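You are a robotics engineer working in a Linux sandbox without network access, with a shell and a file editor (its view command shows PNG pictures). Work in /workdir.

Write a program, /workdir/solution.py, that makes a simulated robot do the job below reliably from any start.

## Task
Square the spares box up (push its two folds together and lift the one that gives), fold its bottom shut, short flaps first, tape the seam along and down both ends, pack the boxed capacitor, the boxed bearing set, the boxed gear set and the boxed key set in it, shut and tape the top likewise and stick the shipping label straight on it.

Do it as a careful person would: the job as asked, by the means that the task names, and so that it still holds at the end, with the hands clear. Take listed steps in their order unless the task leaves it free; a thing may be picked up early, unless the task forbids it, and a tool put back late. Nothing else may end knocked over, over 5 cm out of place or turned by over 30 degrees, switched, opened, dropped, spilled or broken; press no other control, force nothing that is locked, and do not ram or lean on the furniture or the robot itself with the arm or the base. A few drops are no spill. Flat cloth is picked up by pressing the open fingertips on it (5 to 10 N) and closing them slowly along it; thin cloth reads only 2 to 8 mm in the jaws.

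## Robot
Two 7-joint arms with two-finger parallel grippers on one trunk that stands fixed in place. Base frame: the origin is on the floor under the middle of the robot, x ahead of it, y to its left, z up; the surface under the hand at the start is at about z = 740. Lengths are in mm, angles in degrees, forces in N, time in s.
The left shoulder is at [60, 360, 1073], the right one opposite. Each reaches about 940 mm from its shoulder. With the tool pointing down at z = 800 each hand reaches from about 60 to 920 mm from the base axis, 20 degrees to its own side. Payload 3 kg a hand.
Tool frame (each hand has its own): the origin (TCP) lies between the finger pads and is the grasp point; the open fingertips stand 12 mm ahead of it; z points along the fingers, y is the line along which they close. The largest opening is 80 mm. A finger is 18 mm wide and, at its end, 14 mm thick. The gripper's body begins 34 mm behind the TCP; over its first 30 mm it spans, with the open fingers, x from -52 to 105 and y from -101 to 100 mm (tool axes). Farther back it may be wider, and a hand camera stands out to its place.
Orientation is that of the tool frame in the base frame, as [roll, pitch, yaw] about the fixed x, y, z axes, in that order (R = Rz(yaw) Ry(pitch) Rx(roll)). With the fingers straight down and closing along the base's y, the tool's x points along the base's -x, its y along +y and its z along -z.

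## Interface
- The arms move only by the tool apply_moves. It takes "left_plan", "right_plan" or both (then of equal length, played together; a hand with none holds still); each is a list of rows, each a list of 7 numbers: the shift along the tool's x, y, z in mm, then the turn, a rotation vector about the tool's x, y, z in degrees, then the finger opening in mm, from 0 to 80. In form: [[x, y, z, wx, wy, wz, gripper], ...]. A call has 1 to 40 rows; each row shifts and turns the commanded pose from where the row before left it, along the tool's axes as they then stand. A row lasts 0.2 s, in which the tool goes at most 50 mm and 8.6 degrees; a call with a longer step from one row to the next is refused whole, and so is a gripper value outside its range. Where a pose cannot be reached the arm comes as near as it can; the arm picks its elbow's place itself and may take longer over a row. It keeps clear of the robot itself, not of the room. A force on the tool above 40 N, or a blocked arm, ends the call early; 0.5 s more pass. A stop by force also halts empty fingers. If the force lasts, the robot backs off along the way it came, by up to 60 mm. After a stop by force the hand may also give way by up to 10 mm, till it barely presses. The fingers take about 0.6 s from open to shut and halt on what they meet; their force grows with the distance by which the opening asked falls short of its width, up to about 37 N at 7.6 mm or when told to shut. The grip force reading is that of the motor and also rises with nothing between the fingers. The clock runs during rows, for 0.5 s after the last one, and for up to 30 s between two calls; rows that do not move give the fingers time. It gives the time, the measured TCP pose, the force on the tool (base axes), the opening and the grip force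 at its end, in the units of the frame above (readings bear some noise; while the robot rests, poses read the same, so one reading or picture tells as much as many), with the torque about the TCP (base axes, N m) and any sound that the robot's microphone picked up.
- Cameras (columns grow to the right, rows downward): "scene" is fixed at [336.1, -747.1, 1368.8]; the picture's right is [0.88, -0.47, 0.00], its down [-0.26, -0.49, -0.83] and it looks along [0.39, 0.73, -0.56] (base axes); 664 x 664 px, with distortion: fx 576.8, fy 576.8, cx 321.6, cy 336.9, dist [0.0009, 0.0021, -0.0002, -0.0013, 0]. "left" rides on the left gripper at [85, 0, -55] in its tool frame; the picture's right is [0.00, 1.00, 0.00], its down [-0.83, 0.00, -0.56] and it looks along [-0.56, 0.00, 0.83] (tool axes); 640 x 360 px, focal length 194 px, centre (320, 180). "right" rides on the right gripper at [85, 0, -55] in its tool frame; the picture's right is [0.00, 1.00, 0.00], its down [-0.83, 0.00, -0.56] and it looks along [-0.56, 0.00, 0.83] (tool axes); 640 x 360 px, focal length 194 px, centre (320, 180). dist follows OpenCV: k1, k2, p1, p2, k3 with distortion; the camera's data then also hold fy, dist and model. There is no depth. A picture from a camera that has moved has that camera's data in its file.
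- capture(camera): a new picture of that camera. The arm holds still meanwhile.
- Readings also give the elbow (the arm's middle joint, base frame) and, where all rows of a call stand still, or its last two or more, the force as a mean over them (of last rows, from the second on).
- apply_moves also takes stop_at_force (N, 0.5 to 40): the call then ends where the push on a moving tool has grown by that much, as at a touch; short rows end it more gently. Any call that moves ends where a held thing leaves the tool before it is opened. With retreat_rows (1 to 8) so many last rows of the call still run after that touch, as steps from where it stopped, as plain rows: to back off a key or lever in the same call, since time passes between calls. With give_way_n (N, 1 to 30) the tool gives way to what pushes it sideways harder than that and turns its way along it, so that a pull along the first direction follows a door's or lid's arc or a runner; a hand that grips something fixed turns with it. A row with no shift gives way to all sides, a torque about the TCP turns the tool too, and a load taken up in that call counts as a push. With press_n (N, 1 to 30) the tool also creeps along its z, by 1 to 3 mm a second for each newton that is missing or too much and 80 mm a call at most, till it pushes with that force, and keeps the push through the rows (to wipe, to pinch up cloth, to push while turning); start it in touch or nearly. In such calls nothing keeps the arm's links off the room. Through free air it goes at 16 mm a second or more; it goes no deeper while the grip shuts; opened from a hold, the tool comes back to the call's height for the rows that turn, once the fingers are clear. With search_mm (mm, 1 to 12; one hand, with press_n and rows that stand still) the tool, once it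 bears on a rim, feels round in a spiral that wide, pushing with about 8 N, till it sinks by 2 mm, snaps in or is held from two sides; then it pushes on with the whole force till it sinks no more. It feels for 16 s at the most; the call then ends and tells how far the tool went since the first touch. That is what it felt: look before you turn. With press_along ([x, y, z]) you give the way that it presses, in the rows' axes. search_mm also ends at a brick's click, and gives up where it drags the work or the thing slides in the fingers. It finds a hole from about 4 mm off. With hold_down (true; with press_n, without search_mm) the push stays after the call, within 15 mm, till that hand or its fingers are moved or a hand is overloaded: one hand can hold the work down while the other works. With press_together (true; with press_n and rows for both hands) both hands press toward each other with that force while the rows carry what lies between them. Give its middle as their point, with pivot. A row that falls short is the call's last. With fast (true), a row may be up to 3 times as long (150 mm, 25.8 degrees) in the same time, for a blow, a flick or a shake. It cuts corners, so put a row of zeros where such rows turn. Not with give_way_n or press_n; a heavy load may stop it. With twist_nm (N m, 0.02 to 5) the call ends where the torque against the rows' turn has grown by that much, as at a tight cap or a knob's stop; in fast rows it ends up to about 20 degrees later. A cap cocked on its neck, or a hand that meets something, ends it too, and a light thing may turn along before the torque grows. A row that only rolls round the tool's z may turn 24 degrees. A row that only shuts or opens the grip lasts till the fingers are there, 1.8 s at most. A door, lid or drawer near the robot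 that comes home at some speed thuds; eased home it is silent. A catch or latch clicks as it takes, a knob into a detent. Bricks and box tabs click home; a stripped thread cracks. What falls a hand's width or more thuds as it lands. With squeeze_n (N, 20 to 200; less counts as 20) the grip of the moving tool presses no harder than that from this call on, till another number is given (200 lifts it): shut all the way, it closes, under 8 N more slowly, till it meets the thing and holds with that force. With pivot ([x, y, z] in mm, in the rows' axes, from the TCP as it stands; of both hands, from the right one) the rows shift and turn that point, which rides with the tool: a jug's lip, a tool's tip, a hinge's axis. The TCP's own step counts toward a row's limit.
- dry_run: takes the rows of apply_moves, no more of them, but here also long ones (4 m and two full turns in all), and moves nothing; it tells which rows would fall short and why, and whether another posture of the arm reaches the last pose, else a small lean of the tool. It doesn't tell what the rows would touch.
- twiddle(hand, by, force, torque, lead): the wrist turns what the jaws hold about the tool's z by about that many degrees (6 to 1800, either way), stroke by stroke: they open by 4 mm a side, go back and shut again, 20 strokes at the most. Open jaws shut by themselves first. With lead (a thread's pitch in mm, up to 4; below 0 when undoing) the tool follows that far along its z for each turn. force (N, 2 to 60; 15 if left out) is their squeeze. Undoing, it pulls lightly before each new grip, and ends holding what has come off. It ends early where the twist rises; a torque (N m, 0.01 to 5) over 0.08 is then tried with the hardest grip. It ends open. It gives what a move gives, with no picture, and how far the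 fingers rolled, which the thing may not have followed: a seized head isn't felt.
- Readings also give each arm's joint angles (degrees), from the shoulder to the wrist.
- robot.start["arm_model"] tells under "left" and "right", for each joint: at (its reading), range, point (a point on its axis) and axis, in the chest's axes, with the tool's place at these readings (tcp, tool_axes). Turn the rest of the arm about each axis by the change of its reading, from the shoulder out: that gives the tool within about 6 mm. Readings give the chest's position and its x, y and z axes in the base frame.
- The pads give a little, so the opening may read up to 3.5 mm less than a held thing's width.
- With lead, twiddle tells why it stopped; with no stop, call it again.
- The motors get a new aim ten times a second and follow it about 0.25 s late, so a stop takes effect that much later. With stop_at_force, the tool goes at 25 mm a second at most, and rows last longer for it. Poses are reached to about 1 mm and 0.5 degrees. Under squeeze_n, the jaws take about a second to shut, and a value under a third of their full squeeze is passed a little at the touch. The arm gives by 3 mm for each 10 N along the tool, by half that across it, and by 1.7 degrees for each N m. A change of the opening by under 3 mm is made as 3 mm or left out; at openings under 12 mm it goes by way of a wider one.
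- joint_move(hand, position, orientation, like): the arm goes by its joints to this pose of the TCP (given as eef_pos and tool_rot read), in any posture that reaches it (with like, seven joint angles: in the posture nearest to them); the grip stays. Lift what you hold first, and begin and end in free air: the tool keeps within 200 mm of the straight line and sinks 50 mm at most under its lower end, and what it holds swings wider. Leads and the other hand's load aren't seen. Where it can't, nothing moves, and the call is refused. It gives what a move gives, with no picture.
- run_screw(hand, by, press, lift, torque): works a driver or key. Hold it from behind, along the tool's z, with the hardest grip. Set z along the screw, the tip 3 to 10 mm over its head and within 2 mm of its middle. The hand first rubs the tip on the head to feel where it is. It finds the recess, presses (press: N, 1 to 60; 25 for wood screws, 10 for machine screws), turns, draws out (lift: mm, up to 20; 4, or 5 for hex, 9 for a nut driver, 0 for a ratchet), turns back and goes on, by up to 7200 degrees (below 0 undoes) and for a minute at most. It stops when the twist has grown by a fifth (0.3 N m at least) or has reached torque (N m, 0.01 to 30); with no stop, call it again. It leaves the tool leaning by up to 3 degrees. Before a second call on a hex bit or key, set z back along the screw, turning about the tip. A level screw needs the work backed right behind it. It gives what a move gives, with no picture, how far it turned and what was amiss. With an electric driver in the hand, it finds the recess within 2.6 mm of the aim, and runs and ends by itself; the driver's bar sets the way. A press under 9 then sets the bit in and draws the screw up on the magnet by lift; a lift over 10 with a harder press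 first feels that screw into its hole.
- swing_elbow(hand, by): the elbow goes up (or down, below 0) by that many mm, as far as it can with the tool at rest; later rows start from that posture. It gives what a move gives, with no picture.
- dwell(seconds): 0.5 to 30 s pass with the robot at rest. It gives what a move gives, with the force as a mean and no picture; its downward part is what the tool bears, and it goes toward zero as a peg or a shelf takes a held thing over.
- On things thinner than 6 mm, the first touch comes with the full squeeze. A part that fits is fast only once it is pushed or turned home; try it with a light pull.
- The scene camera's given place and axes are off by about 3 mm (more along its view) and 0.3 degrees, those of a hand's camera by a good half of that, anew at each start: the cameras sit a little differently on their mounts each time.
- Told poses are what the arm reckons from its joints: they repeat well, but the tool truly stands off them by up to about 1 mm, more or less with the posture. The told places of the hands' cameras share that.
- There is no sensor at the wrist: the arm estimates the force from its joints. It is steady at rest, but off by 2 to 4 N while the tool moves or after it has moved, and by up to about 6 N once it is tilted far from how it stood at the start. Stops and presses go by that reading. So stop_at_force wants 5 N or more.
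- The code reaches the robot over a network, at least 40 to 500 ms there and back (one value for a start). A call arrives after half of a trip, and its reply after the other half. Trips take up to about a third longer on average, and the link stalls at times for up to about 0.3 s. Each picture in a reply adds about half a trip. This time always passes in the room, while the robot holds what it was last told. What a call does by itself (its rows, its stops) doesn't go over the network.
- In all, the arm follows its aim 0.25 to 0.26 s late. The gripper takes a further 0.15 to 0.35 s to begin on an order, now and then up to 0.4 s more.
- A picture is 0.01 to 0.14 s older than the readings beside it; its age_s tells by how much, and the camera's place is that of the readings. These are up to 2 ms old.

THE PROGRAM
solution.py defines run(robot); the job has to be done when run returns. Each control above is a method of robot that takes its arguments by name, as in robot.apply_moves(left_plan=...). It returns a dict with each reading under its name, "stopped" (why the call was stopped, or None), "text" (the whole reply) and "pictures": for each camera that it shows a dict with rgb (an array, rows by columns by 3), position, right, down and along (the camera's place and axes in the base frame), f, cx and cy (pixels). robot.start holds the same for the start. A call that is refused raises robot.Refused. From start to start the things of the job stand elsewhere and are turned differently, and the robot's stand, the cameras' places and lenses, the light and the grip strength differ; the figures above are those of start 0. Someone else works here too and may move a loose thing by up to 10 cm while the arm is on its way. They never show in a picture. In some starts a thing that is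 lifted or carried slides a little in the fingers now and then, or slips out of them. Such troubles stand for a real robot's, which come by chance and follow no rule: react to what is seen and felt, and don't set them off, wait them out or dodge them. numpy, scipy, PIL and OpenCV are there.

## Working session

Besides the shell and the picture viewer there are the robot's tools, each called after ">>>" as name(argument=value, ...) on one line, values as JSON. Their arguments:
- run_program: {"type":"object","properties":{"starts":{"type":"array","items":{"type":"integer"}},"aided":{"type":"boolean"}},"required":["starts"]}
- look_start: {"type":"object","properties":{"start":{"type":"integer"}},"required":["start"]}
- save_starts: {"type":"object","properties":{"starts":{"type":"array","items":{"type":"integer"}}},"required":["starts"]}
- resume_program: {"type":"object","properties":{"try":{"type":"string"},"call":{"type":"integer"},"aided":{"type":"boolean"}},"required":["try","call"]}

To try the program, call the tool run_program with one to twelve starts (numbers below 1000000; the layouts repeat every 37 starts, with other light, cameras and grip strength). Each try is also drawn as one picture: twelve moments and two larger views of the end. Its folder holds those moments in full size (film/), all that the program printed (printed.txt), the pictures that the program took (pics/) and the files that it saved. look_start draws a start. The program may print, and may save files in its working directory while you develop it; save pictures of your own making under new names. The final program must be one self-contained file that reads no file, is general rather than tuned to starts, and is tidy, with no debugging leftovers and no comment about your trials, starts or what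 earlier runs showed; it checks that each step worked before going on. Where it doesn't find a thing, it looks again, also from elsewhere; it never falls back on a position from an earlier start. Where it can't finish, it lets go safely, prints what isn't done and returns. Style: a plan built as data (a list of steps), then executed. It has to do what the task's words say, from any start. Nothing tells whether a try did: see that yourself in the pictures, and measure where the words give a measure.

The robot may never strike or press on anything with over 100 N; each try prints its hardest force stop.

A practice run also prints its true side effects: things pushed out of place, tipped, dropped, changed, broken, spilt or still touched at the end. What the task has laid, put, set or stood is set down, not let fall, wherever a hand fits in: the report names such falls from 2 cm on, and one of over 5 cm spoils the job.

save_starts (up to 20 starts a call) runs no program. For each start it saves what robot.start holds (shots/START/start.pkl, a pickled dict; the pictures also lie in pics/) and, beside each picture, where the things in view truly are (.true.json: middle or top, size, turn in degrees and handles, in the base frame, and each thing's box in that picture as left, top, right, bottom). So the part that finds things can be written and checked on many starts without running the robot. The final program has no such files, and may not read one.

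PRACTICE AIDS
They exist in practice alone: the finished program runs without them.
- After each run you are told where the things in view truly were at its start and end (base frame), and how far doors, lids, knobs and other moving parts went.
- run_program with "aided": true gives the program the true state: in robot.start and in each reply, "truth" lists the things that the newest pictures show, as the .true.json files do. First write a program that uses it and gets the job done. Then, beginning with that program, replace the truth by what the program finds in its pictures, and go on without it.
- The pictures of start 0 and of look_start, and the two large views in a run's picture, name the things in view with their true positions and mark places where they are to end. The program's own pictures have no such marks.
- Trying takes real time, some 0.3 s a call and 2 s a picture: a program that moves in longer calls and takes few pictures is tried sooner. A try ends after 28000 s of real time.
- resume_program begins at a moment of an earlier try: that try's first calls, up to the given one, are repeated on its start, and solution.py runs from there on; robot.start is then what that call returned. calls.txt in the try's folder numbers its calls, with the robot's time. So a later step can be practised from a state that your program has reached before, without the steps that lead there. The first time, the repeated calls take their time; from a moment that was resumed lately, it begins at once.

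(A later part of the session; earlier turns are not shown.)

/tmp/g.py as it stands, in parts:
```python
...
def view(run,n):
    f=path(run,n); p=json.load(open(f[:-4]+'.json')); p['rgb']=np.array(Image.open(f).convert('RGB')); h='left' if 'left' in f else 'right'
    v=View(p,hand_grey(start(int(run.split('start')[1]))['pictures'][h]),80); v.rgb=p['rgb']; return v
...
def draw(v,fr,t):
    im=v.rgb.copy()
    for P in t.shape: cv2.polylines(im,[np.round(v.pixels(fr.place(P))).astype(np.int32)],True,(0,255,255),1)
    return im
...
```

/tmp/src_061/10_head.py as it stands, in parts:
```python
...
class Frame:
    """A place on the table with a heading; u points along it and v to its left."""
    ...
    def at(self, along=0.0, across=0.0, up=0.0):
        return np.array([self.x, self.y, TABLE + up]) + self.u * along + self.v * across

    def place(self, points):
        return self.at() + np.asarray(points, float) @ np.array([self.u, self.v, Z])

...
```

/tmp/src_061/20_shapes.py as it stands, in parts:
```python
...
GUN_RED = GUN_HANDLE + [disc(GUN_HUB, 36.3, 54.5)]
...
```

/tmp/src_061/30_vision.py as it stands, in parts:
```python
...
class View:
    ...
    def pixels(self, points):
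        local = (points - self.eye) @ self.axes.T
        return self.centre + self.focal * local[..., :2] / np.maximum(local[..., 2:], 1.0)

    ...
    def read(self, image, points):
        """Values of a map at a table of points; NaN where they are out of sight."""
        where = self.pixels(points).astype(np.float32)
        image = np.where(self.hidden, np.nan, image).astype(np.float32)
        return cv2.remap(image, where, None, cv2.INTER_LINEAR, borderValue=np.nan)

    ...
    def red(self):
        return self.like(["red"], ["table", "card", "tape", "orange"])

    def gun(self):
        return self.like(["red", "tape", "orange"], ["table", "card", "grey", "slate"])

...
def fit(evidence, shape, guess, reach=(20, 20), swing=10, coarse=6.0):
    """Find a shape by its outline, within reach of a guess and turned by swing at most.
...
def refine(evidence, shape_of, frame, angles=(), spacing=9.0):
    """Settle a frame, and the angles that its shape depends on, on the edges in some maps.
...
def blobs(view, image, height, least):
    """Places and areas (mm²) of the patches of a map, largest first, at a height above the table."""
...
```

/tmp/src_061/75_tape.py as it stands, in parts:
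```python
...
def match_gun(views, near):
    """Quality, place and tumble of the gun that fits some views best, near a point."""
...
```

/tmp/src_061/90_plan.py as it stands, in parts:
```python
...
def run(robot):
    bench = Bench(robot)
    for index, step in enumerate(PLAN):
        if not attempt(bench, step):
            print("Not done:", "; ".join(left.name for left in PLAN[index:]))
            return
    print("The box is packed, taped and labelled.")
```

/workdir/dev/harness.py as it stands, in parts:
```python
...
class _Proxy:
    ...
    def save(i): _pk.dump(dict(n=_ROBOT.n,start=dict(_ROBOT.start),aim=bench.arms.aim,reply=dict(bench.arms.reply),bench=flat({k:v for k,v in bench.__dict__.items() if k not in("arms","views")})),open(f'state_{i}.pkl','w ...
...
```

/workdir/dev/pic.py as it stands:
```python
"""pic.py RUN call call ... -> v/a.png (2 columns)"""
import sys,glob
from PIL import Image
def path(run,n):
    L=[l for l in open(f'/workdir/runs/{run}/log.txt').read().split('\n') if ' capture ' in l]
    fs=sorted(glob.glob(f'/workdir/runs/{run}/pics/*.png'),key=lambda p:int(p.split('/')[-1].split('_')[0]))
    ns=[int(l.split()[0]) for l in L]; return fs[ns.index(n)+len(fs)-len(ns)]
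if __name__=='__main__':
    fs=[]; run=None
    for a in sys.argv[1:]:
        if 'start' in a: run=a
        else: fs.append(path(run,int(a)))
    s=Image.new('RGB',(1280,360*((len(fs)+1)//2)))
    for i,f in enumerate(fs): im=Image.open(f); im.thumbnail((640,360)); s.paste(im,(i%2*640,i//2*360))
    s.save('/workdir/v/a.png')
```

```bash
cd /workdir && cat src/75_tape.py src/80_pack.py src/85_label.py src/90_plan.py
```

```text
# ---------------------------------------------------------------------------- taping

def gun_grip(gun, lift=0.0, ahead=0.0, opening=None):
    return gun.at(GUN_GRIP[0] + ahead, GUN_GRIP[1], GUN_MID - 2 + lift), tool(-Z, -gun.u), opening


def resting_place(bench, gun):
    """Where the gun goes after use: where it lay, or just beside that if the hand needs the room for the label."""
    feeder = bench.places[FEEDER.name]
    along, across, _ = feeder.local(gun.at(*GUN_HUB))
    shift = np.clip(across + 95, 0, bench.gun_leeway) * (along > -280)
    bench.gun_leeway -= shift
    return Frame(*(gun.at() - shift * feeder.v)[:2], gun.yaw)


def take_gun(bench):
    """Grip the handle right behind the roll, where the gun's weight twists it least."""
    gun = bench.see(GUN, "right", lambda gun: [gun_grip(gun, 130, 20, 80), gun_grip(gun)])
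    bench.gun_home = bench.gun_home or resting_place(bench, gun)
    bench.arms.go("right", gun_grip(gun, 55, -8, 56), step=25)
    bench.take("right", GUN.name, [gun_grip(gun, 0, -8), gun_grip(gun, 0, 1)],
               Load(GUN_HANDLE_WIDTH, gun_grip(bench.gun_home)), 200)


def handle_tilt(arms):
    """The angle at which the held gun's handle rises toward the camera, told by how wide it looks."""
    view, (position, axes), row = arms.look("right"), arms.pose("right"), 195
    red = view.red()[row] > 0.5
    width = sum(np.minimum.accumulate(half).sum() for half in (red[320:], red[319::-1]))
    ray = view.axes[2] + view.axes[1] * (row - view.centre[1]) / view.focal
    x, _, z = (view.eye + ray * GUN_HANDLE_WIDTH * view.focal / max(width, 1) - position) @ axes
    return 1.13 * np.degrees(np.arctan2(-z, x))


def match_gun(views, near):
    """Quality, place and tumble of the gun that fits some views best, near a point."""
    evidence, guesses = [(view, view.gun()) for view in views], []
    for roll, pitch, yaw in product((0, 90, 180, -90), (-10, 15, 45), (0, 90, 180, 270)):
        tumble = Tumble(roll, pitch)
        guesses.append((*fit(evidence, tumble.shape, Frame(*near[:2], yaw).moved(60), (110, 110), 45, 14), tumble))
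    found = []
    for place, _, tumble in sorted(guesses, key=lambda guess: -guess[1])[:6]:
        place, angles, quality = refine(evidence, lambda *angles: Tumble(*angles).shape, place, astuple(tumble), 7)
        tumble = Tumble(*angles)
        found.append((quality * fit(evidence, tumble.shape, place, (0, 0), 0, 2)[1], place, tumble))
    return max(found, key=lambda option: option[0])


def find_fallen_gun(bench):
    """Search the table for the gun's red, and look at that from two sides."""
    def reds(view):
        return [blob for blob in blobs(view, view.red(), 50, 900)
                if -30 < blob[0] - bench.edge < 700 and -680 < blob[1] < 200 and not bench.box.holds(blob, 200, 130)]

    for x, y in LOOKOUTS:
        for blob in reds(bench.views_from(x, y, 410)["right"])[:1]:
            views = bench.views_of(Frame(*blob[:2], 0), 350)
            quality, place, tumble = match_gun(views, (reds(views[1]) + [blob])[0])
            if quality > 0.25:
                return place, tumble
    raise Trouble("the tape gun is not to be seen")


def right_gun(bench, place, tumble):
    """Take the fallen gun by its handle and set it down at its place, a quarter turn nearer to its proper side."""
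    nose, left, top = (turn(Z, place.yaw) @ tumble.axes).T
    handle = place.place(tumble.place((-62 if left[2] > 0.5 else -42, GUN_GRIP[1], GUN_MID)))
    inward, options = unit((SHOULDER["right"] - handle) * (1, 1, 0)), []
    for lean in (0, 15, 30):
        fingers = leaning(inward, lean)
        options.append(((handle, tool(fingers - nose * (fingers @ nose), -nose), None), lean / 3))
    grip, _ = bench.easiest("right", options)
    quarter = round(np.degrees(np.arctan2(-grip[1][:, 2] @ left, -grip[1][:, 2] @ top)) / 90) % 4
    tilt, height = ((0, GUN_MID), (-38, 52), (78, 94), (38, 80))[quarter]
    home = bench.gun_home
    lay = home.at(-45, GUN_GRIP[1], height), turn(home.u, tilt) @ tool(-Z, -home.u), None
    bench.arms.travel({"left": parked("left"), "right": backed(grip, 70, 64)})
    bench.take("right", GUN.name, [grip], Load((GUN_HANDLE_WIDTH, GUN_HANDLE_HEIGHT)[quarter % 2], lay), 200)
    bench.arms.go("right", reachable("right", shifted(grip, 120 * Z)), step=15)
    bench.carry_back("right")


def return_gun(bench):
    """If the gun has left the hand on its way, fetch it and lay it on its side again."""
    for _ in range(5):
        if not bench.gun_home:
            return
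        place, tumble = find_fallen_gun(bench)
        gun = place.moved(-GUN_HUB[0], -GUN_HUB[1]).facing(bench.gun_home.yaw, 360)
        if tumble.axes[2, 2] > cos(20) and gun.distance(bench.gun_home) < 30 and abs(gun.yaw - bench.gun_home.yaw) < 15:
            bench.places[GUN.name], bench.gun_home = gun, None
        else:
            right_gun(bench, place, tumble)
    if bench.gun_home:
        raise Trouble("the tape gun does not come to lie on its side")


def is_gun_back(bench):
    return bench.gun_home is None


class Strip:
    """One strip of tape: up the far end, along the seam and down the near end of the box.

    The right hand leads the gun's roller a little into the card, and the arm's give makes the pressure.
    The left hand holds the long flaps shut.
    """

    END, TOP = HALF_LONG + CARD + ROLLER, LONG_HINGE + CARD + ROLLER
    STEEP, SHALLOW = 100, 36
    LEVER = np.array([GUN_GRIP[0] - GUN_ROLLER[0], GUN_ROLLER[1] - GUN_GRIP[1], 0.0])

    def __init__(self, bench):
        self.arms, self.box, self.mid = bench.arms, bench.box.facing(0), bench.mid
        self.aside = self.box.at(60, -300, CLEAR), tool(self.box.v, -self.box.u), None
        self.lead, self.droop = np.zeros(3), 0.0
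        self.unloaded, self.started = None, False

    def roller(self, along, up, pitch):
        axes = tool(self.box.v, Z * sin(pitch) - self.box.u * cos(pitch))
        return self.box.at(along, 0, self.mid + up) + self.lead - axes @ self.LEVER, axes @ turn(Y, -self.droop), None

    def roll(self, *places, **options):
        self.arms.go("right", *[self.roller(*place) for place in places], **options)

    def hover(self, *places):
        """Move free of the card, and note what the arm feels there."""
        self.roll(*places, step=6, rest=2)
        self.unloaded = self.arms.force("right")

    def lay(self, places, normal, push, give):
        """Roll through places, leading the roller so deep that it pushes with a force (give is in mm per N)."""
        felt = 0.0
        for place in places:
            for _ in range(2 if felt > push / 2 else 7):
                self.roll(place, step=6, rest=3)
                self.started |= self.arms.heard("rip")
                felt = (self.arms.force("right") - self.unloaded) @ normal
                self.lead -= normal * np.clip((push - felt) * give, -4, 4)
                if felt > 0.78 * push:
                    break
            if felt < 1.5 or abs(self.lead @ normal) > 28:
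                raise Trouble("the roller does not bear on the box")

    def astride(self, up, across=0.0, opening=None):
        return tips_at(self.box.at(-60, across, self.mid + LID + up), leaning(-self.box.u, 10), -self.box.u, opening)

    def beside(self, up, along=20.0, across=57.0):
        return tips_at(self.box.at(along, across, self.mid + LID + up), leaning(self.box.v, 33), self.box.v, 70)

    def shut_flaps(self):
        self.arms.travel({"left": self.astride(110, opening=78)})
        self.arms.go("left", self.astride(28), step=15)
        self.arms.go("left", self.astride(14, opening=60), step=5)
        self.arms.go("left", self.astride(-3), step=3)

    def bring_gun(self):
        """Take the gun to the far end, and make up for what its nose has sunk in the jaws by then."""
        arms = self.arms
        level = handle_tilt(arms)
        arms.go("right", shifted(arms.aim["right"], 150 * Z), step=15)
        arms.go("right", self.aside, self.roller(150, 105, self.STEEP - 8), spin=6, step=30)
        self.droop = handle_tilt(arms) - level
        if abs(self.droop) > 22:
            raise Trouble("the tape gun has turned in the hand")
        self.roll((150, 105, self.STEEP - 8), (143, 25, self.STEEP), spin=6, step=30)

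    def far_end(self):
        self.hover((self.END + 10, 9, self.STEEP))
        self.lay([(self.END, up, self.STEEP) for up in steps(9, 46, 13)], self.box.u, 5.3, 1.0)
        self.hover((self.END + 4, 56, self.STEEP), (self.END + 4, self.TOP + 7, self.STEEP),
                   (HALF_LONG + 3, self.TOP + 7, self.STEEP))
        if not self.started:
            raise Trouble("the tape does not take")

    def seam(self):
        def places(*alongs):
            return [(along, self.TOP, np.interp(along, [-95, 60], [self.SHALLOW, self.STEEP])) for along in alongs]

        self.lay(places(HALF_LONG + 3, 90, 65), Z, 8, 0.35)
        self.arms.go("left", self.astride(30), self.astride(40, 120), self.beside(40, 0, 100), self.beside(15), step=25)
        self.arms.go("left", self.beside(-3), step=4, rest=2)
        self.lead = Z * self.lead[2]
        self.lay(places(*steps(45, -106, 20)), Z, 7, 0.4)

    def near_end(self):
        self.roll((-106, self.TOP + 8, self.SHALLOW), (-self.END - 12, self.TOP + 8, self.SHALLOW), step=6)
        self.lead += 4 * Z
        self.hover((-self.END - 12, 45, self.SHALLOW))
        self.lay([(-self.END, up, self.SHALLOW) for up in steps(45, 13, 12)], -self.box.u, 5.3, 1.0)

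    def cut(self):
        """Draw the gun away and tip it, so that the tape parts on its blade."""
        self.roll((-self.END - 20, 13, self.SHALLOW), step=5)
        self.lead *= 0
        self.roll((-150, 25, 45), (-155, 70, 48), step=20)

    def withdraw(self):
        arms = self.arms
        position, axes, _ = arms.aim["right"]
        low = self.mid + 140 - self.box.local(position + axes @ self.LEVER)[2]
        arms.go("right", shifted(arms.aim["right"], max(0, low) * Z), step=25)
        arms.go("left", shifted(arms.aim["left"], 45 * Z), self.beside(120, 0, 200), step=30)
        arms.go("right", self.aside, spin=6, step=35)


def tape_seam(bench):
    if bench.gun_home:
        return_gun(bench)
        bench.see_box()
    strip = Strip(bench)
    strip.shut_flaps()
    take_gun(bench)
    try:
        for stage in (strip.bring_gun, strip.far_end, strip.seam, strip.near_end, strip.cut):
            stage()
    finally:
        strip.withdraw()
    bench.put_back("right")
    bench.places[GUN.name], bench.gun_home = bench.gun_home, None


def is_taped(bench):
    """Tape shows on both sides of the seam, all along it and well down both ends."""
    arms, lid = bench.arms, bench.mid + LID
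    bench.see_box(short=(90,), right=(55, 90), left=(55, 90))
    box = bench.box.facing(0)
    for hand, other in (HANDS, HANDS[::-1]):
        end = -SIDE[hand] * (HALF_LONG + CARD)
        arms.park(other)
        view, = arms.peer({hand: (box.at(1.3 * end, SIDE[hand] * 15, lid + 115), tool(-Z, end * box.u), 80)})
        line = [(along, lid) for along in steps(0, 0.95 * end, 10)] + [(end, lid - down) for down in steps(10, 40, 5)]
        warmth = view.read(view.warmth, box.place([
            [(along, across, up) for across in (-10, 10, -48, 48)] for along, up in line]))
        if not np.nanmin(warmth[:, :2].mean(axis=1)) > np.nanmedian(warmth[:, 2:]) + 0.22:
            return False
    arms.park(hand)
    return True


# ---------------------------------------------------------------------------- packing

def open_wide(bench, stray=None):
    """Slide the box near the parts, clear of a stray one, and bend its long flaps outward, out of the hand's way."""
    slide_box(bench, bench.packing_spot(stray), spreads=(62, 38))


def is_wide_open(bench):
    form = bench.see_box(right=(-35, 0), left=(-35, 0))
    return max(form.right, form.left) < -27


def part_grip(bench, carton, place):
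    """The waypoint that holds a carton by its upper edges near one end, and its clearance from the box."""
    (length, _, height), inward = carton.size, unit((SHOULDER["left"] - place.at()) * (1, 1, 0))
    options = []
    for camera, lean in product((place.u, -place.u), (0, 7, 14, 21)):
        axes = turn(np.cross(Z, inward), lean) @ tool(leaning(-camera, 5), camera)
        grip = tips_at(place.at(up=carton.foot + height - 10) + camera * (length / 2 - 10), axes[:, 2], axes[:, 0])
        options.append((grip, lean / 3 + angle_between(bench.arms.aim["left"][1], axes) / 30))
    return bench.easiest("left", options)


def approach_part(bench, carton, place):
    """The waypoint from which to look at a carton. If the box is in the way, it is first slid aside."""
    if part_grip(bench, carton, place)[1] < -8:
        open_wide(bench, place)
        is_wide_open(bench)
        bench.arms.park("right")
    return shifted(part_grip(bench, carton, place)[0], 120 * Z, 80)


def take_part(bench, part):
    arms = bench.arms
    carton, place = bench.see_part(part, partial(approach_part, bench))
    grip, width = part_grip(bench, carton, place)[0], carton.size[1]
    arms.go("left", shifted(grip, 35 * Z, min(80, width + 24)), step=25)
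    bench.take("left", part.name, [grip], Load(width, grip), 20)
    arms.go("left", shifted(grip, 60 * Z), step=15)


def lower_part(bench, part):
    """Go down the middle of the box, tip the hand toward the part's quarter and set the part down there."""
    arms, box = bench.arms, bench.box.facing(PACKING_YAW)
    camera = -part.across * box.v

    def slot(up, tipped=0.0, across=8.0):
        axes = turn(box.v, -part.along * 14 * tipped) @ tool(leaning(-camera, 5), camera)
        return box.at(part.along * 17 * tipped, part.across * across, up), axes, None

    way_in = [slot(225), slot(120), slot(105, 0.5), slot(90, 1), slot(75, 1, 13)]
    arms.travel({"left": way_in[0]})
    if not bench.holds("left"):
        raise Trouble(f"the {part.name} has left the hand")
    if arms.go("left", *way_in[1:], step=5, spin=2, stop_at_force=9):
        raise Trouble("the hand met the box on its way in")
    arms.go("left", slot(62, 1, 16), slot(51, 1, 16), step=2, stop_at_force=5)
    bench.release("left", 9)
    arms.go("left", *way_in[:0:-1], step=6)
    arms.go("left", way_in[0], step=20)


def pack(bench, part):
    bench.arms.park("right")
    take_part(bench, part)
    bench.watch_box("right")
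    lower_part(bench, part)


def is_packed(bench, part):
    """The part's colour shows on the box's floor, seen through its opening."""
    bench.see_box()
    return any(bench.box.holds(view.points(view.pixels(blob), np.array([[30], [bench.mid + LID]])), 2 * HALF_LONG, 2 * HALF_WIDE + 10)
               for view in bench.views for blob in blobs(view, view.tinted(part.colour), 30, 100))


# ---------------------------------------------------------------------------- labelling

def label_grip(frame, along, across, up, pitch, opening=None):
    """The waypoint of the right hand, pointing along a frame and down, with its jaws one above the other."""
    return frame.at(along, across, up), tool(frame.u * cos(pitch) - Z * sin(pitch), -frame.v), opening


def laying(bench):
    """Stages of the right hand's way: to above the lid, down to it, off the label and away."""
    box, lid = bench.box.facing(0), bench.mid + LID + 2
    stages = ([(-20, 170, 70), (-7, 150, 42), (-7, 105, 42)],
              [(-7, 88, 42), (-9, 78, 42), (-22, 65, 42), (-32, 50, 45), (-38, 35, 48)],
              [(-47, 42, 48), (-64, 56, 48)],
              [(-110, 110, 48), (-130, 150, 48)])
    return [[label_grip(box, along, LABEL_ACROSS, lid + up, pitch) for along, up, pitch in stage] for stage in stages]


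def take_label(bench):
    """Pinch the end of the label that juts from the feeder, and peel it off upward."""
    arms = bench.arms
    arms.park("left")
    arms.headroom = 255
    bench.loads.clear()

    def pinch_at(label, back, up, opening=None):
        return label_grip(label, 9 - LABEL_LONG / 2 - back, 0, LABEL_HEIGHT + up, 46, opening)

    def path(label):
        return [label_grip(label, -90, 0, LABEL_HEIGHT + 130, 50, 80), pinch_at(label, 40, 130), pinch_at(label, 0, 0),
                pinch_at(label, 30, 180), *sum(laying(bench), [])]

    label = bench.see(FEEDER, "right", path)
    grip = partial(pinch_at, label)
    arms.go("right", grip(40, 130, 36), grip(28, 55), step=25)
    if arms.go("right", grip(24, 27), grip(0, 2), step=5, stop_at_force=8):
        raise Trouble("the hand met something at the feeder")
    for closing in ((0, 4, 22), (-2, 10, 13), (-5, 17, 6), (-6, 21, 0), (-6, 23, 0)):
        with suppress(Loss):
            arms.go("right", grip(*closing), step=3, rest=1)
    bench.loads["right"] = Load(1)
    arms.go("right", grip(-6, 75), step=5)
    arms.go("right", grip(30, 180), step=12)


def is_label_taken(bench):
    view = bench.arms.look("right")
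    _, quality = fit([(view, view.label())], LABEL, bench.places[FEEDER.name], (110, 110), 30, 8)
    return bench.holds("right") and quality < 0.7


def lay_label(bench):
    """Let the label's free end down on the lid, hold it there and draw the fingers off the other end."""
    arms, box, lid = bench.arms, bench.box.facing(0), bench.mid + LID + 2
    above, down, off, away = laying(bench)

    def left(along, up, across=LABEL_ACROSS + 10):
        return tips_at(box.at(along, across, lid + up), leaning(unit(box.u + 3.3 * box.v), 31), box.v, 0)

    arms.go("right", above[0], step=30)
    arms.travel({"left": left(45, 110, 110)})
    arms.go("right", *above, step=25)
    arms.go("right", *down, step=3)
    arms.go("left", left(48, 60, 60), left(43, 20), step=20)
    arms.go("left", left(43, -5), step=3, rest=1)
    bench.release("right", 11)
    arms.go("right", *off, step=2)
    arms.go("right", *away, step=20)
    arms.park("right")
    for along in (0, -43):
        arms.go("left", shifted(arms.aim["left"], 20 * Z), left(along, 15), step=15)
        arms.go("left", left(along, -5), step=4, rest=1)
    arms.go("left", shifted(arms.aim["left"], 40 * Z), step=10)


def stick_label(bench):
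    if bench.holds("right"):
        bench.watch_box("left")
        lay_label(bench)


def is_labelled(bench):
    """The label lies wholly on the lid, and straight."""
    if bench.holds("right"):
        return False
    bench.see_box()
    box, shape = bench.box.facing(0), [rectangle(LABEL_LONG, LABEL_WIDE, bench.mid + LID)]
    evidence = [(view, view.label()) for view in bench.views]
    label, quality = fit(evidence, shape, box, (70, 70), 45)
    label = refine(evidence, lambda: shape, label)[0]
    return quality > 0.5 and abs(label.yaw - box.yaw) < 8 and box.holds(label.place(shape[0]), 232, 162)


# ---------------------------------------------------------------------------- the job

@dataclass(frozen=True)
class Step:
    """Something to do, and the look that tells whether it has been done."""
    name: str
    action: object
    check: object
    arguments: tuple = ()
    tries: int = 3


def shutting(end):
    return [
        Step(f"fold the short {end} flaps", fold_short_flaps, are_short_flaps_in),
        Step("turn the box lengthwise", turn_box, is_turned, (True,)),
        Step(f"fold the first long {end} flap", fold_right_flap, is_right_flap_in),
        Step(f"fold the second long {end} flap", fold_left_flap, is_left_flap_in),
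        Step(f"tape the {end}", tape_seam, is_taped),
        Step("put the tape gun back", return_gun, is_gun_back),
    ]


PLAN = [
    Step("find the things", survey, is_surveyed),
    Step("push the box open", open_box, is_open),
    Step("stand it bottom up", stand_box, is_standing),
    Step("square it", square_box, is_square),
    *shutting("bottom"),
    Step("turn it over", turn_over, is_upright),
    Step("open it wide", open_wide, is_wide_open),
    *[Step(f"pack the {part.name}", pack, is_packed, (part,), 5) for part in PARTS],
    Step("turn the box crosswise", turn_box, is_turned, (False,)),
    *shutting("top"),
    Step("peel the label off", take_label, is_label_taken),
    Step("stick the label on", stick_label, is_labelled),
]


def get_clear(bench):
    """Draw the hands back after trouble. What they carry is put back; the label stays in the hand."""
    arms = bench.arms
    bench.loads = {hand: load for hand, load in bench.loads.items() if bench.holds(hand)}
    empty = [hand for hand in HANDS if hand not in bench.loads and arms.is_low(hand)]
    for hand in empty:
        arms.grip([hand], max(44, arms.width(hand)), squeeze_n=200)
    for hand in HANDS:
        with suppress(Refusal):
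            if hand in empty:
                arms.go(hand, backed(arms.aim[hand], 30), step=15)
            arms.rise([hand])
    for hand, load in list(bench.loads.items()):
        if load.home:
            bench.carry_back(hand)


def outcome(bench, step, deed):
    """What a deed of a step returns. After trouble the hands are cleared, and it is None."""
    try:
        return bool(deed(bench, *step.arguments))
    except Trouble as trouble:
        print(f"{step.name}: {trouble}")
    for _ in range(3):
        with suppress(Trouble):
            return get_clear(bench)


def attempt(bench, step):
    """Do a step until its check is passed. A check that meets with trouble is made again."""
    for _ in range(step.tries):
        outcome(bench, step, step.action)
        verdicts = (outcome(bench, step, step.check) for _ in range(3))
        if next((verdict for verdict in verdicts if verdict is not None), False):
            return True
    return False


def run(robot):
    bench = Bench(robot)
    for index, step in enumerate(PLAN):
        if not attempt(bench, step):
            print("Not done:", "; ".join(left.name for left in PLAN[index:]))
            return
    print("The box is packed, taped and labelled.")
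```

```bash
cd /workdir && cat /tmp/g.py; cat /tmp/e1.py; cat dev/build.sh; ls runs | tail -30
```

```text
import sys; sys.path.insert(0,'/workdir/dev'); from layout import *
import json,time
from PIL import Image
from pic import path
np.set_printoptions(precision=1,suppress=True)
def view(run,n):
    f=path(run,n); p=json.load(open(f[:-4]+'.json')); p['rgb']=np.array(Image.open(f).convert('RGB')); h='left' if 'left' in f else 'right'
    v=View(p,hand_grey(start(int(run.split('start')[1]))['pictures'][h]),80); v.rgb=p['rgb']; return v
def settle(evidence,frame,tumble):
    frame,angles,q=refine(evidence,lambda *a:Tumble(*a).shape,frame,astuple(tumble),7)
    return frame,Tumble(*angles),q
def find(views):
    ev=[(v,v.gun()) for v in views]; out=[]
    for blob in blobs(views[-1],views[-1].red(),50,600)[:2]:
        for roll,pitch,yaw in product((0,90,180,-90),(-10,15,45),(0,90,180,270)):
            t=Tumble(roll,pitch); fr,c=fit(ev,t.shape,Frame(*blob[:2],yaw).moved(60),(110,110),45,14); out.append((c,fr,t))
    out.sort(key=lambda o:-o[0]); res=[]
    for c,fr,t in out[:6]:
        fr2,t2,q=settle(ev,fr,t); c2=fit(ev,t2.shape,fr2,(0,0),0,2)[1]
        print(f'  {c:.2f}',astuple(t),np.array(astuple(fr)),'->',np.array(astuple(fr2)),np.array(astuple(t2)),f'{q:.2f} {c2:.2f}'); res.append((q*c2,fr2,t2))
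    return max(res,key=lambda r:r[0])
def draw(v,fr,t):
    im=v.rgb.copy()
    for P in t.shape: cv2.polylines(im,[np.round(v.pixels(fr.place(P))).astype(np.int32)],True,(0,255,255),1)
    return im
if __name__=='__main__':
    ims=[]
    for run,ns in(('057_start5',(133,134)),('057_start5',(136,137)),('056_start4',(192,193))):
        vs=[view(run,n) for n in ns]; t0=time.time(); q,fr,t=find(vs); print(run,ns,q,fr.place(t.place([(0,0,29),(-93,-18,29)])),time.time()-t0)
        ims.append(np.hstack([draw(v,fr,t) for v in vs]))
    Image.fromarray(np.vstack(ims)).save('/workdir/v/a.png')
_ffg=find_fallen_gun
def find_fallen_gun(bench):
    place,tumble=_ffg(bench); t=_T.get('red tape gun',{})
    print(f"  @{_ROBOT.n} est",np.round(astuple(place)),np.round(astuple(tumble)),place.place(tumble.place((-93,-18,29))),'true',t.get('handles'),t.get('yaw'),t.get('tilt'))
    return place,tumble
def _exp(bench):
    a=bench.arms
    for share in DROPS:
        strip=Strip(bench); take_gun(bench); l=handle_tilt(a); g=a.aim['right']
        a.go('right',shifted(g,150*Z),step=15); d=handle_tilt(a)-l
        path=[a.aim['right'],strip.aside,strip.roller(150,105,92)]; k=int(share); f=share-k; p,q=path[k],path[min(k+1,2)]
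        w=(p[0]+(q[0]-p[0])*f,p[1]@Rotation.from_rotvec(Rotation.from_matrix(p[1].T@q[1]).as_rotvec()*f).as_matrix(),None)
        a.go('right',*path[1:k+1],w,spin=6,step=30); print('drop',share,f'level {l:.1f} droop {d:.1f} {handle_tilt(a)-l:.1f}')
        a.grip(['right'],70); a.wait(1); get_clear(bench)
        for _ in range(3):
            outcome(bench,Step('fetch',0,0),return_gun)
            if not bench.gun_home: break
        else: return
PLAN[8]=Step('exp',_exp,lambda b:True)
DROPS=(0.3,0.7,1.0,1.3,0.55,0.85)
#!/bin/bash
# build.sh final | build.sh dev [stop=99] [tries=3] [resume_run resume_step] [extra.py]
cd /workdir; cat src/*.py > solution.py
if [ "$1" != final ]; then
  cat dev/harness.py >> solution.py
  R=None; [ -n "$4" ] && [ "$4" != - ] && R="('$4',$5)" && python3 -c "
import pickle,glob; d=(glob.glob('/workdir/runs/$4')+glob.glob('/workdir/runs/$4_*'))[0]; print('resume',d.split('/')[-1],'call',pickle.load(open(d+'/state_$5.pkl','rb'))['n'])"
  echo "DEV_STOP=${2:-99}; DEV_TRIES=${3:-3}; DEV_RESUME=$R" >> solution.py
  [ -n "$6" ] && cat $6 >> solution.py
fi
python3 -c "import ast;ast.parse(open('solution.py').read())"; python3 -m pyflakes solution.py 2>/dev/null | head
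051_start10
051_start16
051_start17
051_start28
051_start35
051_start5
052_start17
052_start28
052_start35
052_start5
053_start8
054_start8
055_start8
056_start15
056_start18
056_start31
056_start4
057_start13
057_start14
057_start15
057_start18
057_start21
057_start31
057_start4
057_start5
058_start13
059_start13
060_start31
061_start31
062_start13
```

```bash
cd /workdir && grep -E "est|drop|fetch" runs/062_start13/printed.txt | cut -c1-200 | head -30; ls runs/062_start13/pics | grep -E "left|right" | grep png | tr '\n' ' ' | cut -c1-900
```

```text
drop 0.3 level 13.2 droop -0.5 14.5
  @108 est [ 572. -466.    5.] [11.  1. -6.] [ 446.1 -504.3  763.6] true [[443.0, -506.0, 769.0]] 6.0 0
drop 0.7 level 15.2 droop 13.0 13.1
  @130 est [ 586. -341.  269.] [  2.  -9. -15.] [ 560.8 -213.5  747.1] true [[559.0, -213.0, 769.0]] -90.0 0
fetch: the hand met the tape gun instead of taking it
  @146 est [ 586. -341.  269.] [  1. -12. -26.] [ 561.4 -214.9  739.7] true [[559.0, -213.0, 769.0]] -90.0 0
fetch: the hand met the tape gun instead of taking it
  @163 est [ 586. -341.  269.] [  1. -10. -18.] [ 560.9 -213.9  745.5] true [[559.0, -213.0, 769.0]] -90.0 0
fetch: the hand met the tape gun instead of taking it
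113_right.png 115_right.png 120_right.png 122_right.png 124_right.png 132_left.png 133_right.png 135_left.png 136_right.png 139_right.png 143_right.png 145_right.png 148_right.png 155_left.png 156_right.png 160_left.png 161_right.png 176_left.png 177_right.png 179_left.png 180_right.png 196_left.png 197_right.png 199_left.png 200_right.png 
```

```bash
cd /workdir && cat > /tmp/g2.py <<'E'
exec(open('/tmp/g.py').read().split("if __name__")[0])
ims=[]
for run,ns in(('062_start13',(135,136)),('062_start13',(160,161)),('062_start13',(179,180))):
    vs=[view(run,n) for n in ns]
    b=[b for b in blobs(vs[1],vs[1].red(),50,900) if b[1]<100][0]
    q,fr,t=match_gun(vs,b); print(run,ns,round(q,2),np.array(astuple(fr)),np.array(astuple(t)),fr.place(t.place([(-93,-18,29)])),[v.eye for v in vs])
    row=[]
    for v in vs:
        c=v.pixels(fr.at(-50,0,30)).astype(int); im=draw(v,fr,t); m=(np.dstack([v.gun()]*3)*255).astype(np.uint8)
        for x in (im,m):
            p=cv2.copyMakeBorder(x,100,100,100,100,0); row.append(cv2.resize(p[c[1]+20:c[1]+180,c[0]+20:c[0]+180],None,fx=2,fy=2))
    ims.append(np.hstack(row))
Image.fromarray(np.vstack(ims[:2])).save('/workdir/v/a.png')
E
python3 /tmp/g2.py
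```

```text
Traceback (most recent call last):
  File "/tmp/g2.py", line 4, in <module>
    vs=[view(run,n) for n in ns]
        ~~~~^^^^^^^
  File "<string>", line 7, in view
  File "/workdir/dev/pic.py", line 7, in path
    ns=[int(l.split()[0]) for l in L]; return fs[ns.index(n)+len(fs)-len(ns)]
                                                 ~~~~~~~~^^^
ValueError: 135 is not in list
```

View /workdir/v/a.png

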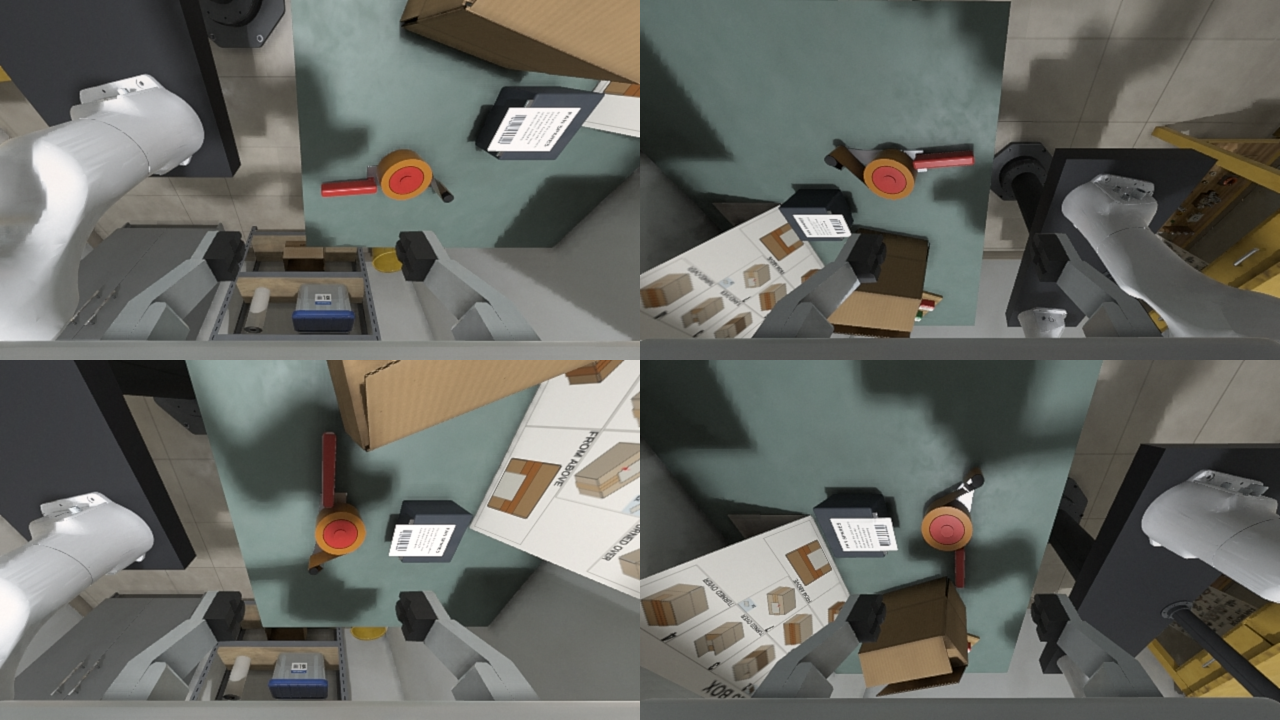

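```bash
cd /workdir && sed -i "s|^ims=\[\]|import glob\npath=lambda run,n: glob.glob(f'/workdir/runs/{run}/pics/{n:03d}_*t.png')[0]\nims=[]|" /tmp/g2.py && python3 /tmp/g2.py
```

```text
062_start13 (135, 136) 0.53 [ 572.2 -466.     5.4] [10.8  1.  -6.3] [[ 446.1 -504.3  763.6]] [array([ 381.6, -223.5, 1145.5]), array([ 416. , -707.9, 1146.2])]
062_start13 (160, 161) 0.48 [ 586.2 -341.1  269.3] [  1.6  -8.6 -14.9] [[ 560.8 -213.5  747.1]] [array([ 543.8, -116.4, 1144.9]), array([ 561.5, -556. , 1145.5])]
062_start13 (179, 180) 0.42 [ 586.4 -341.   269.1] [  1.2 -12.4 -25.9] [[ 561.4 -214.9  739.7]] [array([ 543.3, -116.1, 1144.4]), array([ 562. , -555.8, 1144.3])]
```

View /workdir/v/a.png

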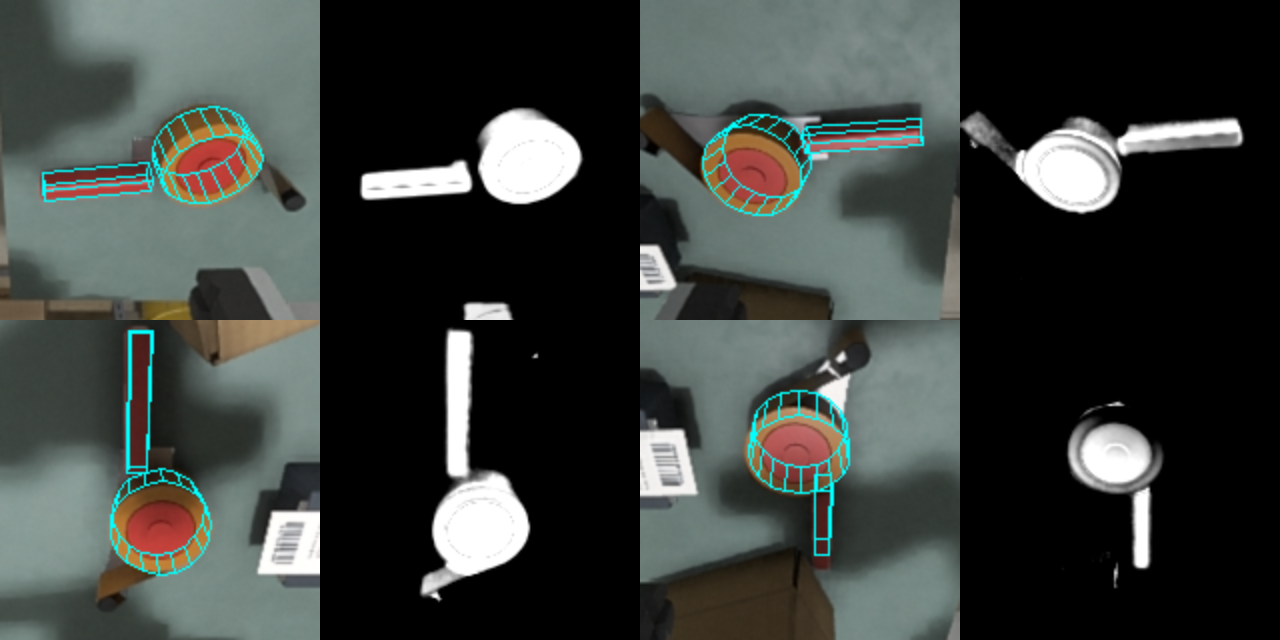

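```bash
cd /workdir && cat > /tmp/g3.py <<'E'
exec(open('/tmp/g.py').read().split("if __name__")[0])
import glob
p0=path
p1=lambda run,n: glob.glob(f'/workdir/runs/{run}/pics/{n:03d}_*t.png')[0]
for run,ns in(('062_start13',(135,136)),('062_start13',(160,161)),('062_start13',(179,180)),('057_start5',(133,134)),('057_start5',(136,137)),('056_start4',(192,193))):
    path=p1 if run[:3]=='062' else p0
    vs=[view(run,n) for n in ns]
    b=[b for b in blobs(vs[1],vs[1].red(),50,600) if b[1]<100][0]
    ev=[(v,v.red()) for v in vs]
    fr,c=max((fit(ev,GUN_RED,Frame(*b[:2],yaw),(130,130),45,9) for yaw in (0,90,180,270)),key=lambda o:o[1])
    fr,_,q=refine(ev,lambda:GUN_RED,fr,spacing=5)
    print(run,ns,f'{c:.2f} {q:.2f}',np.array(astuple(fr)),fr.at(-93,-18,29))
E
python3 /tmp/g3.py
```

```text
062_start13 (135, 136) 0.82 0.81 [ 535.9 -477.5    5.3] [ 444.9 -504.   769. ]
062_start13 (160, 161) 0.85 0.86 [ 578.5 -303.7  270.3] [ 560.1 -210.8  769. ]
062_start13 (179, 180) 0.78 0.81 [ 578.7 -304.4  270.4] [ 560.1 -211.5  769. ]
057_start5 (133, 134) 0.29 0.30 [ 816.7 -162.6   63.8] [ 791.8 -254.1  769. ]
057_start5 (136, 137) 0.21 0.28 [ 804.6 -146.7   52.4] [ 762.1 -231.3  769. ]
056_start4 (192, 193) 0.30 0.29 [1149.9   39.1    4.1] [1058.4   14.5  769. ]
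```

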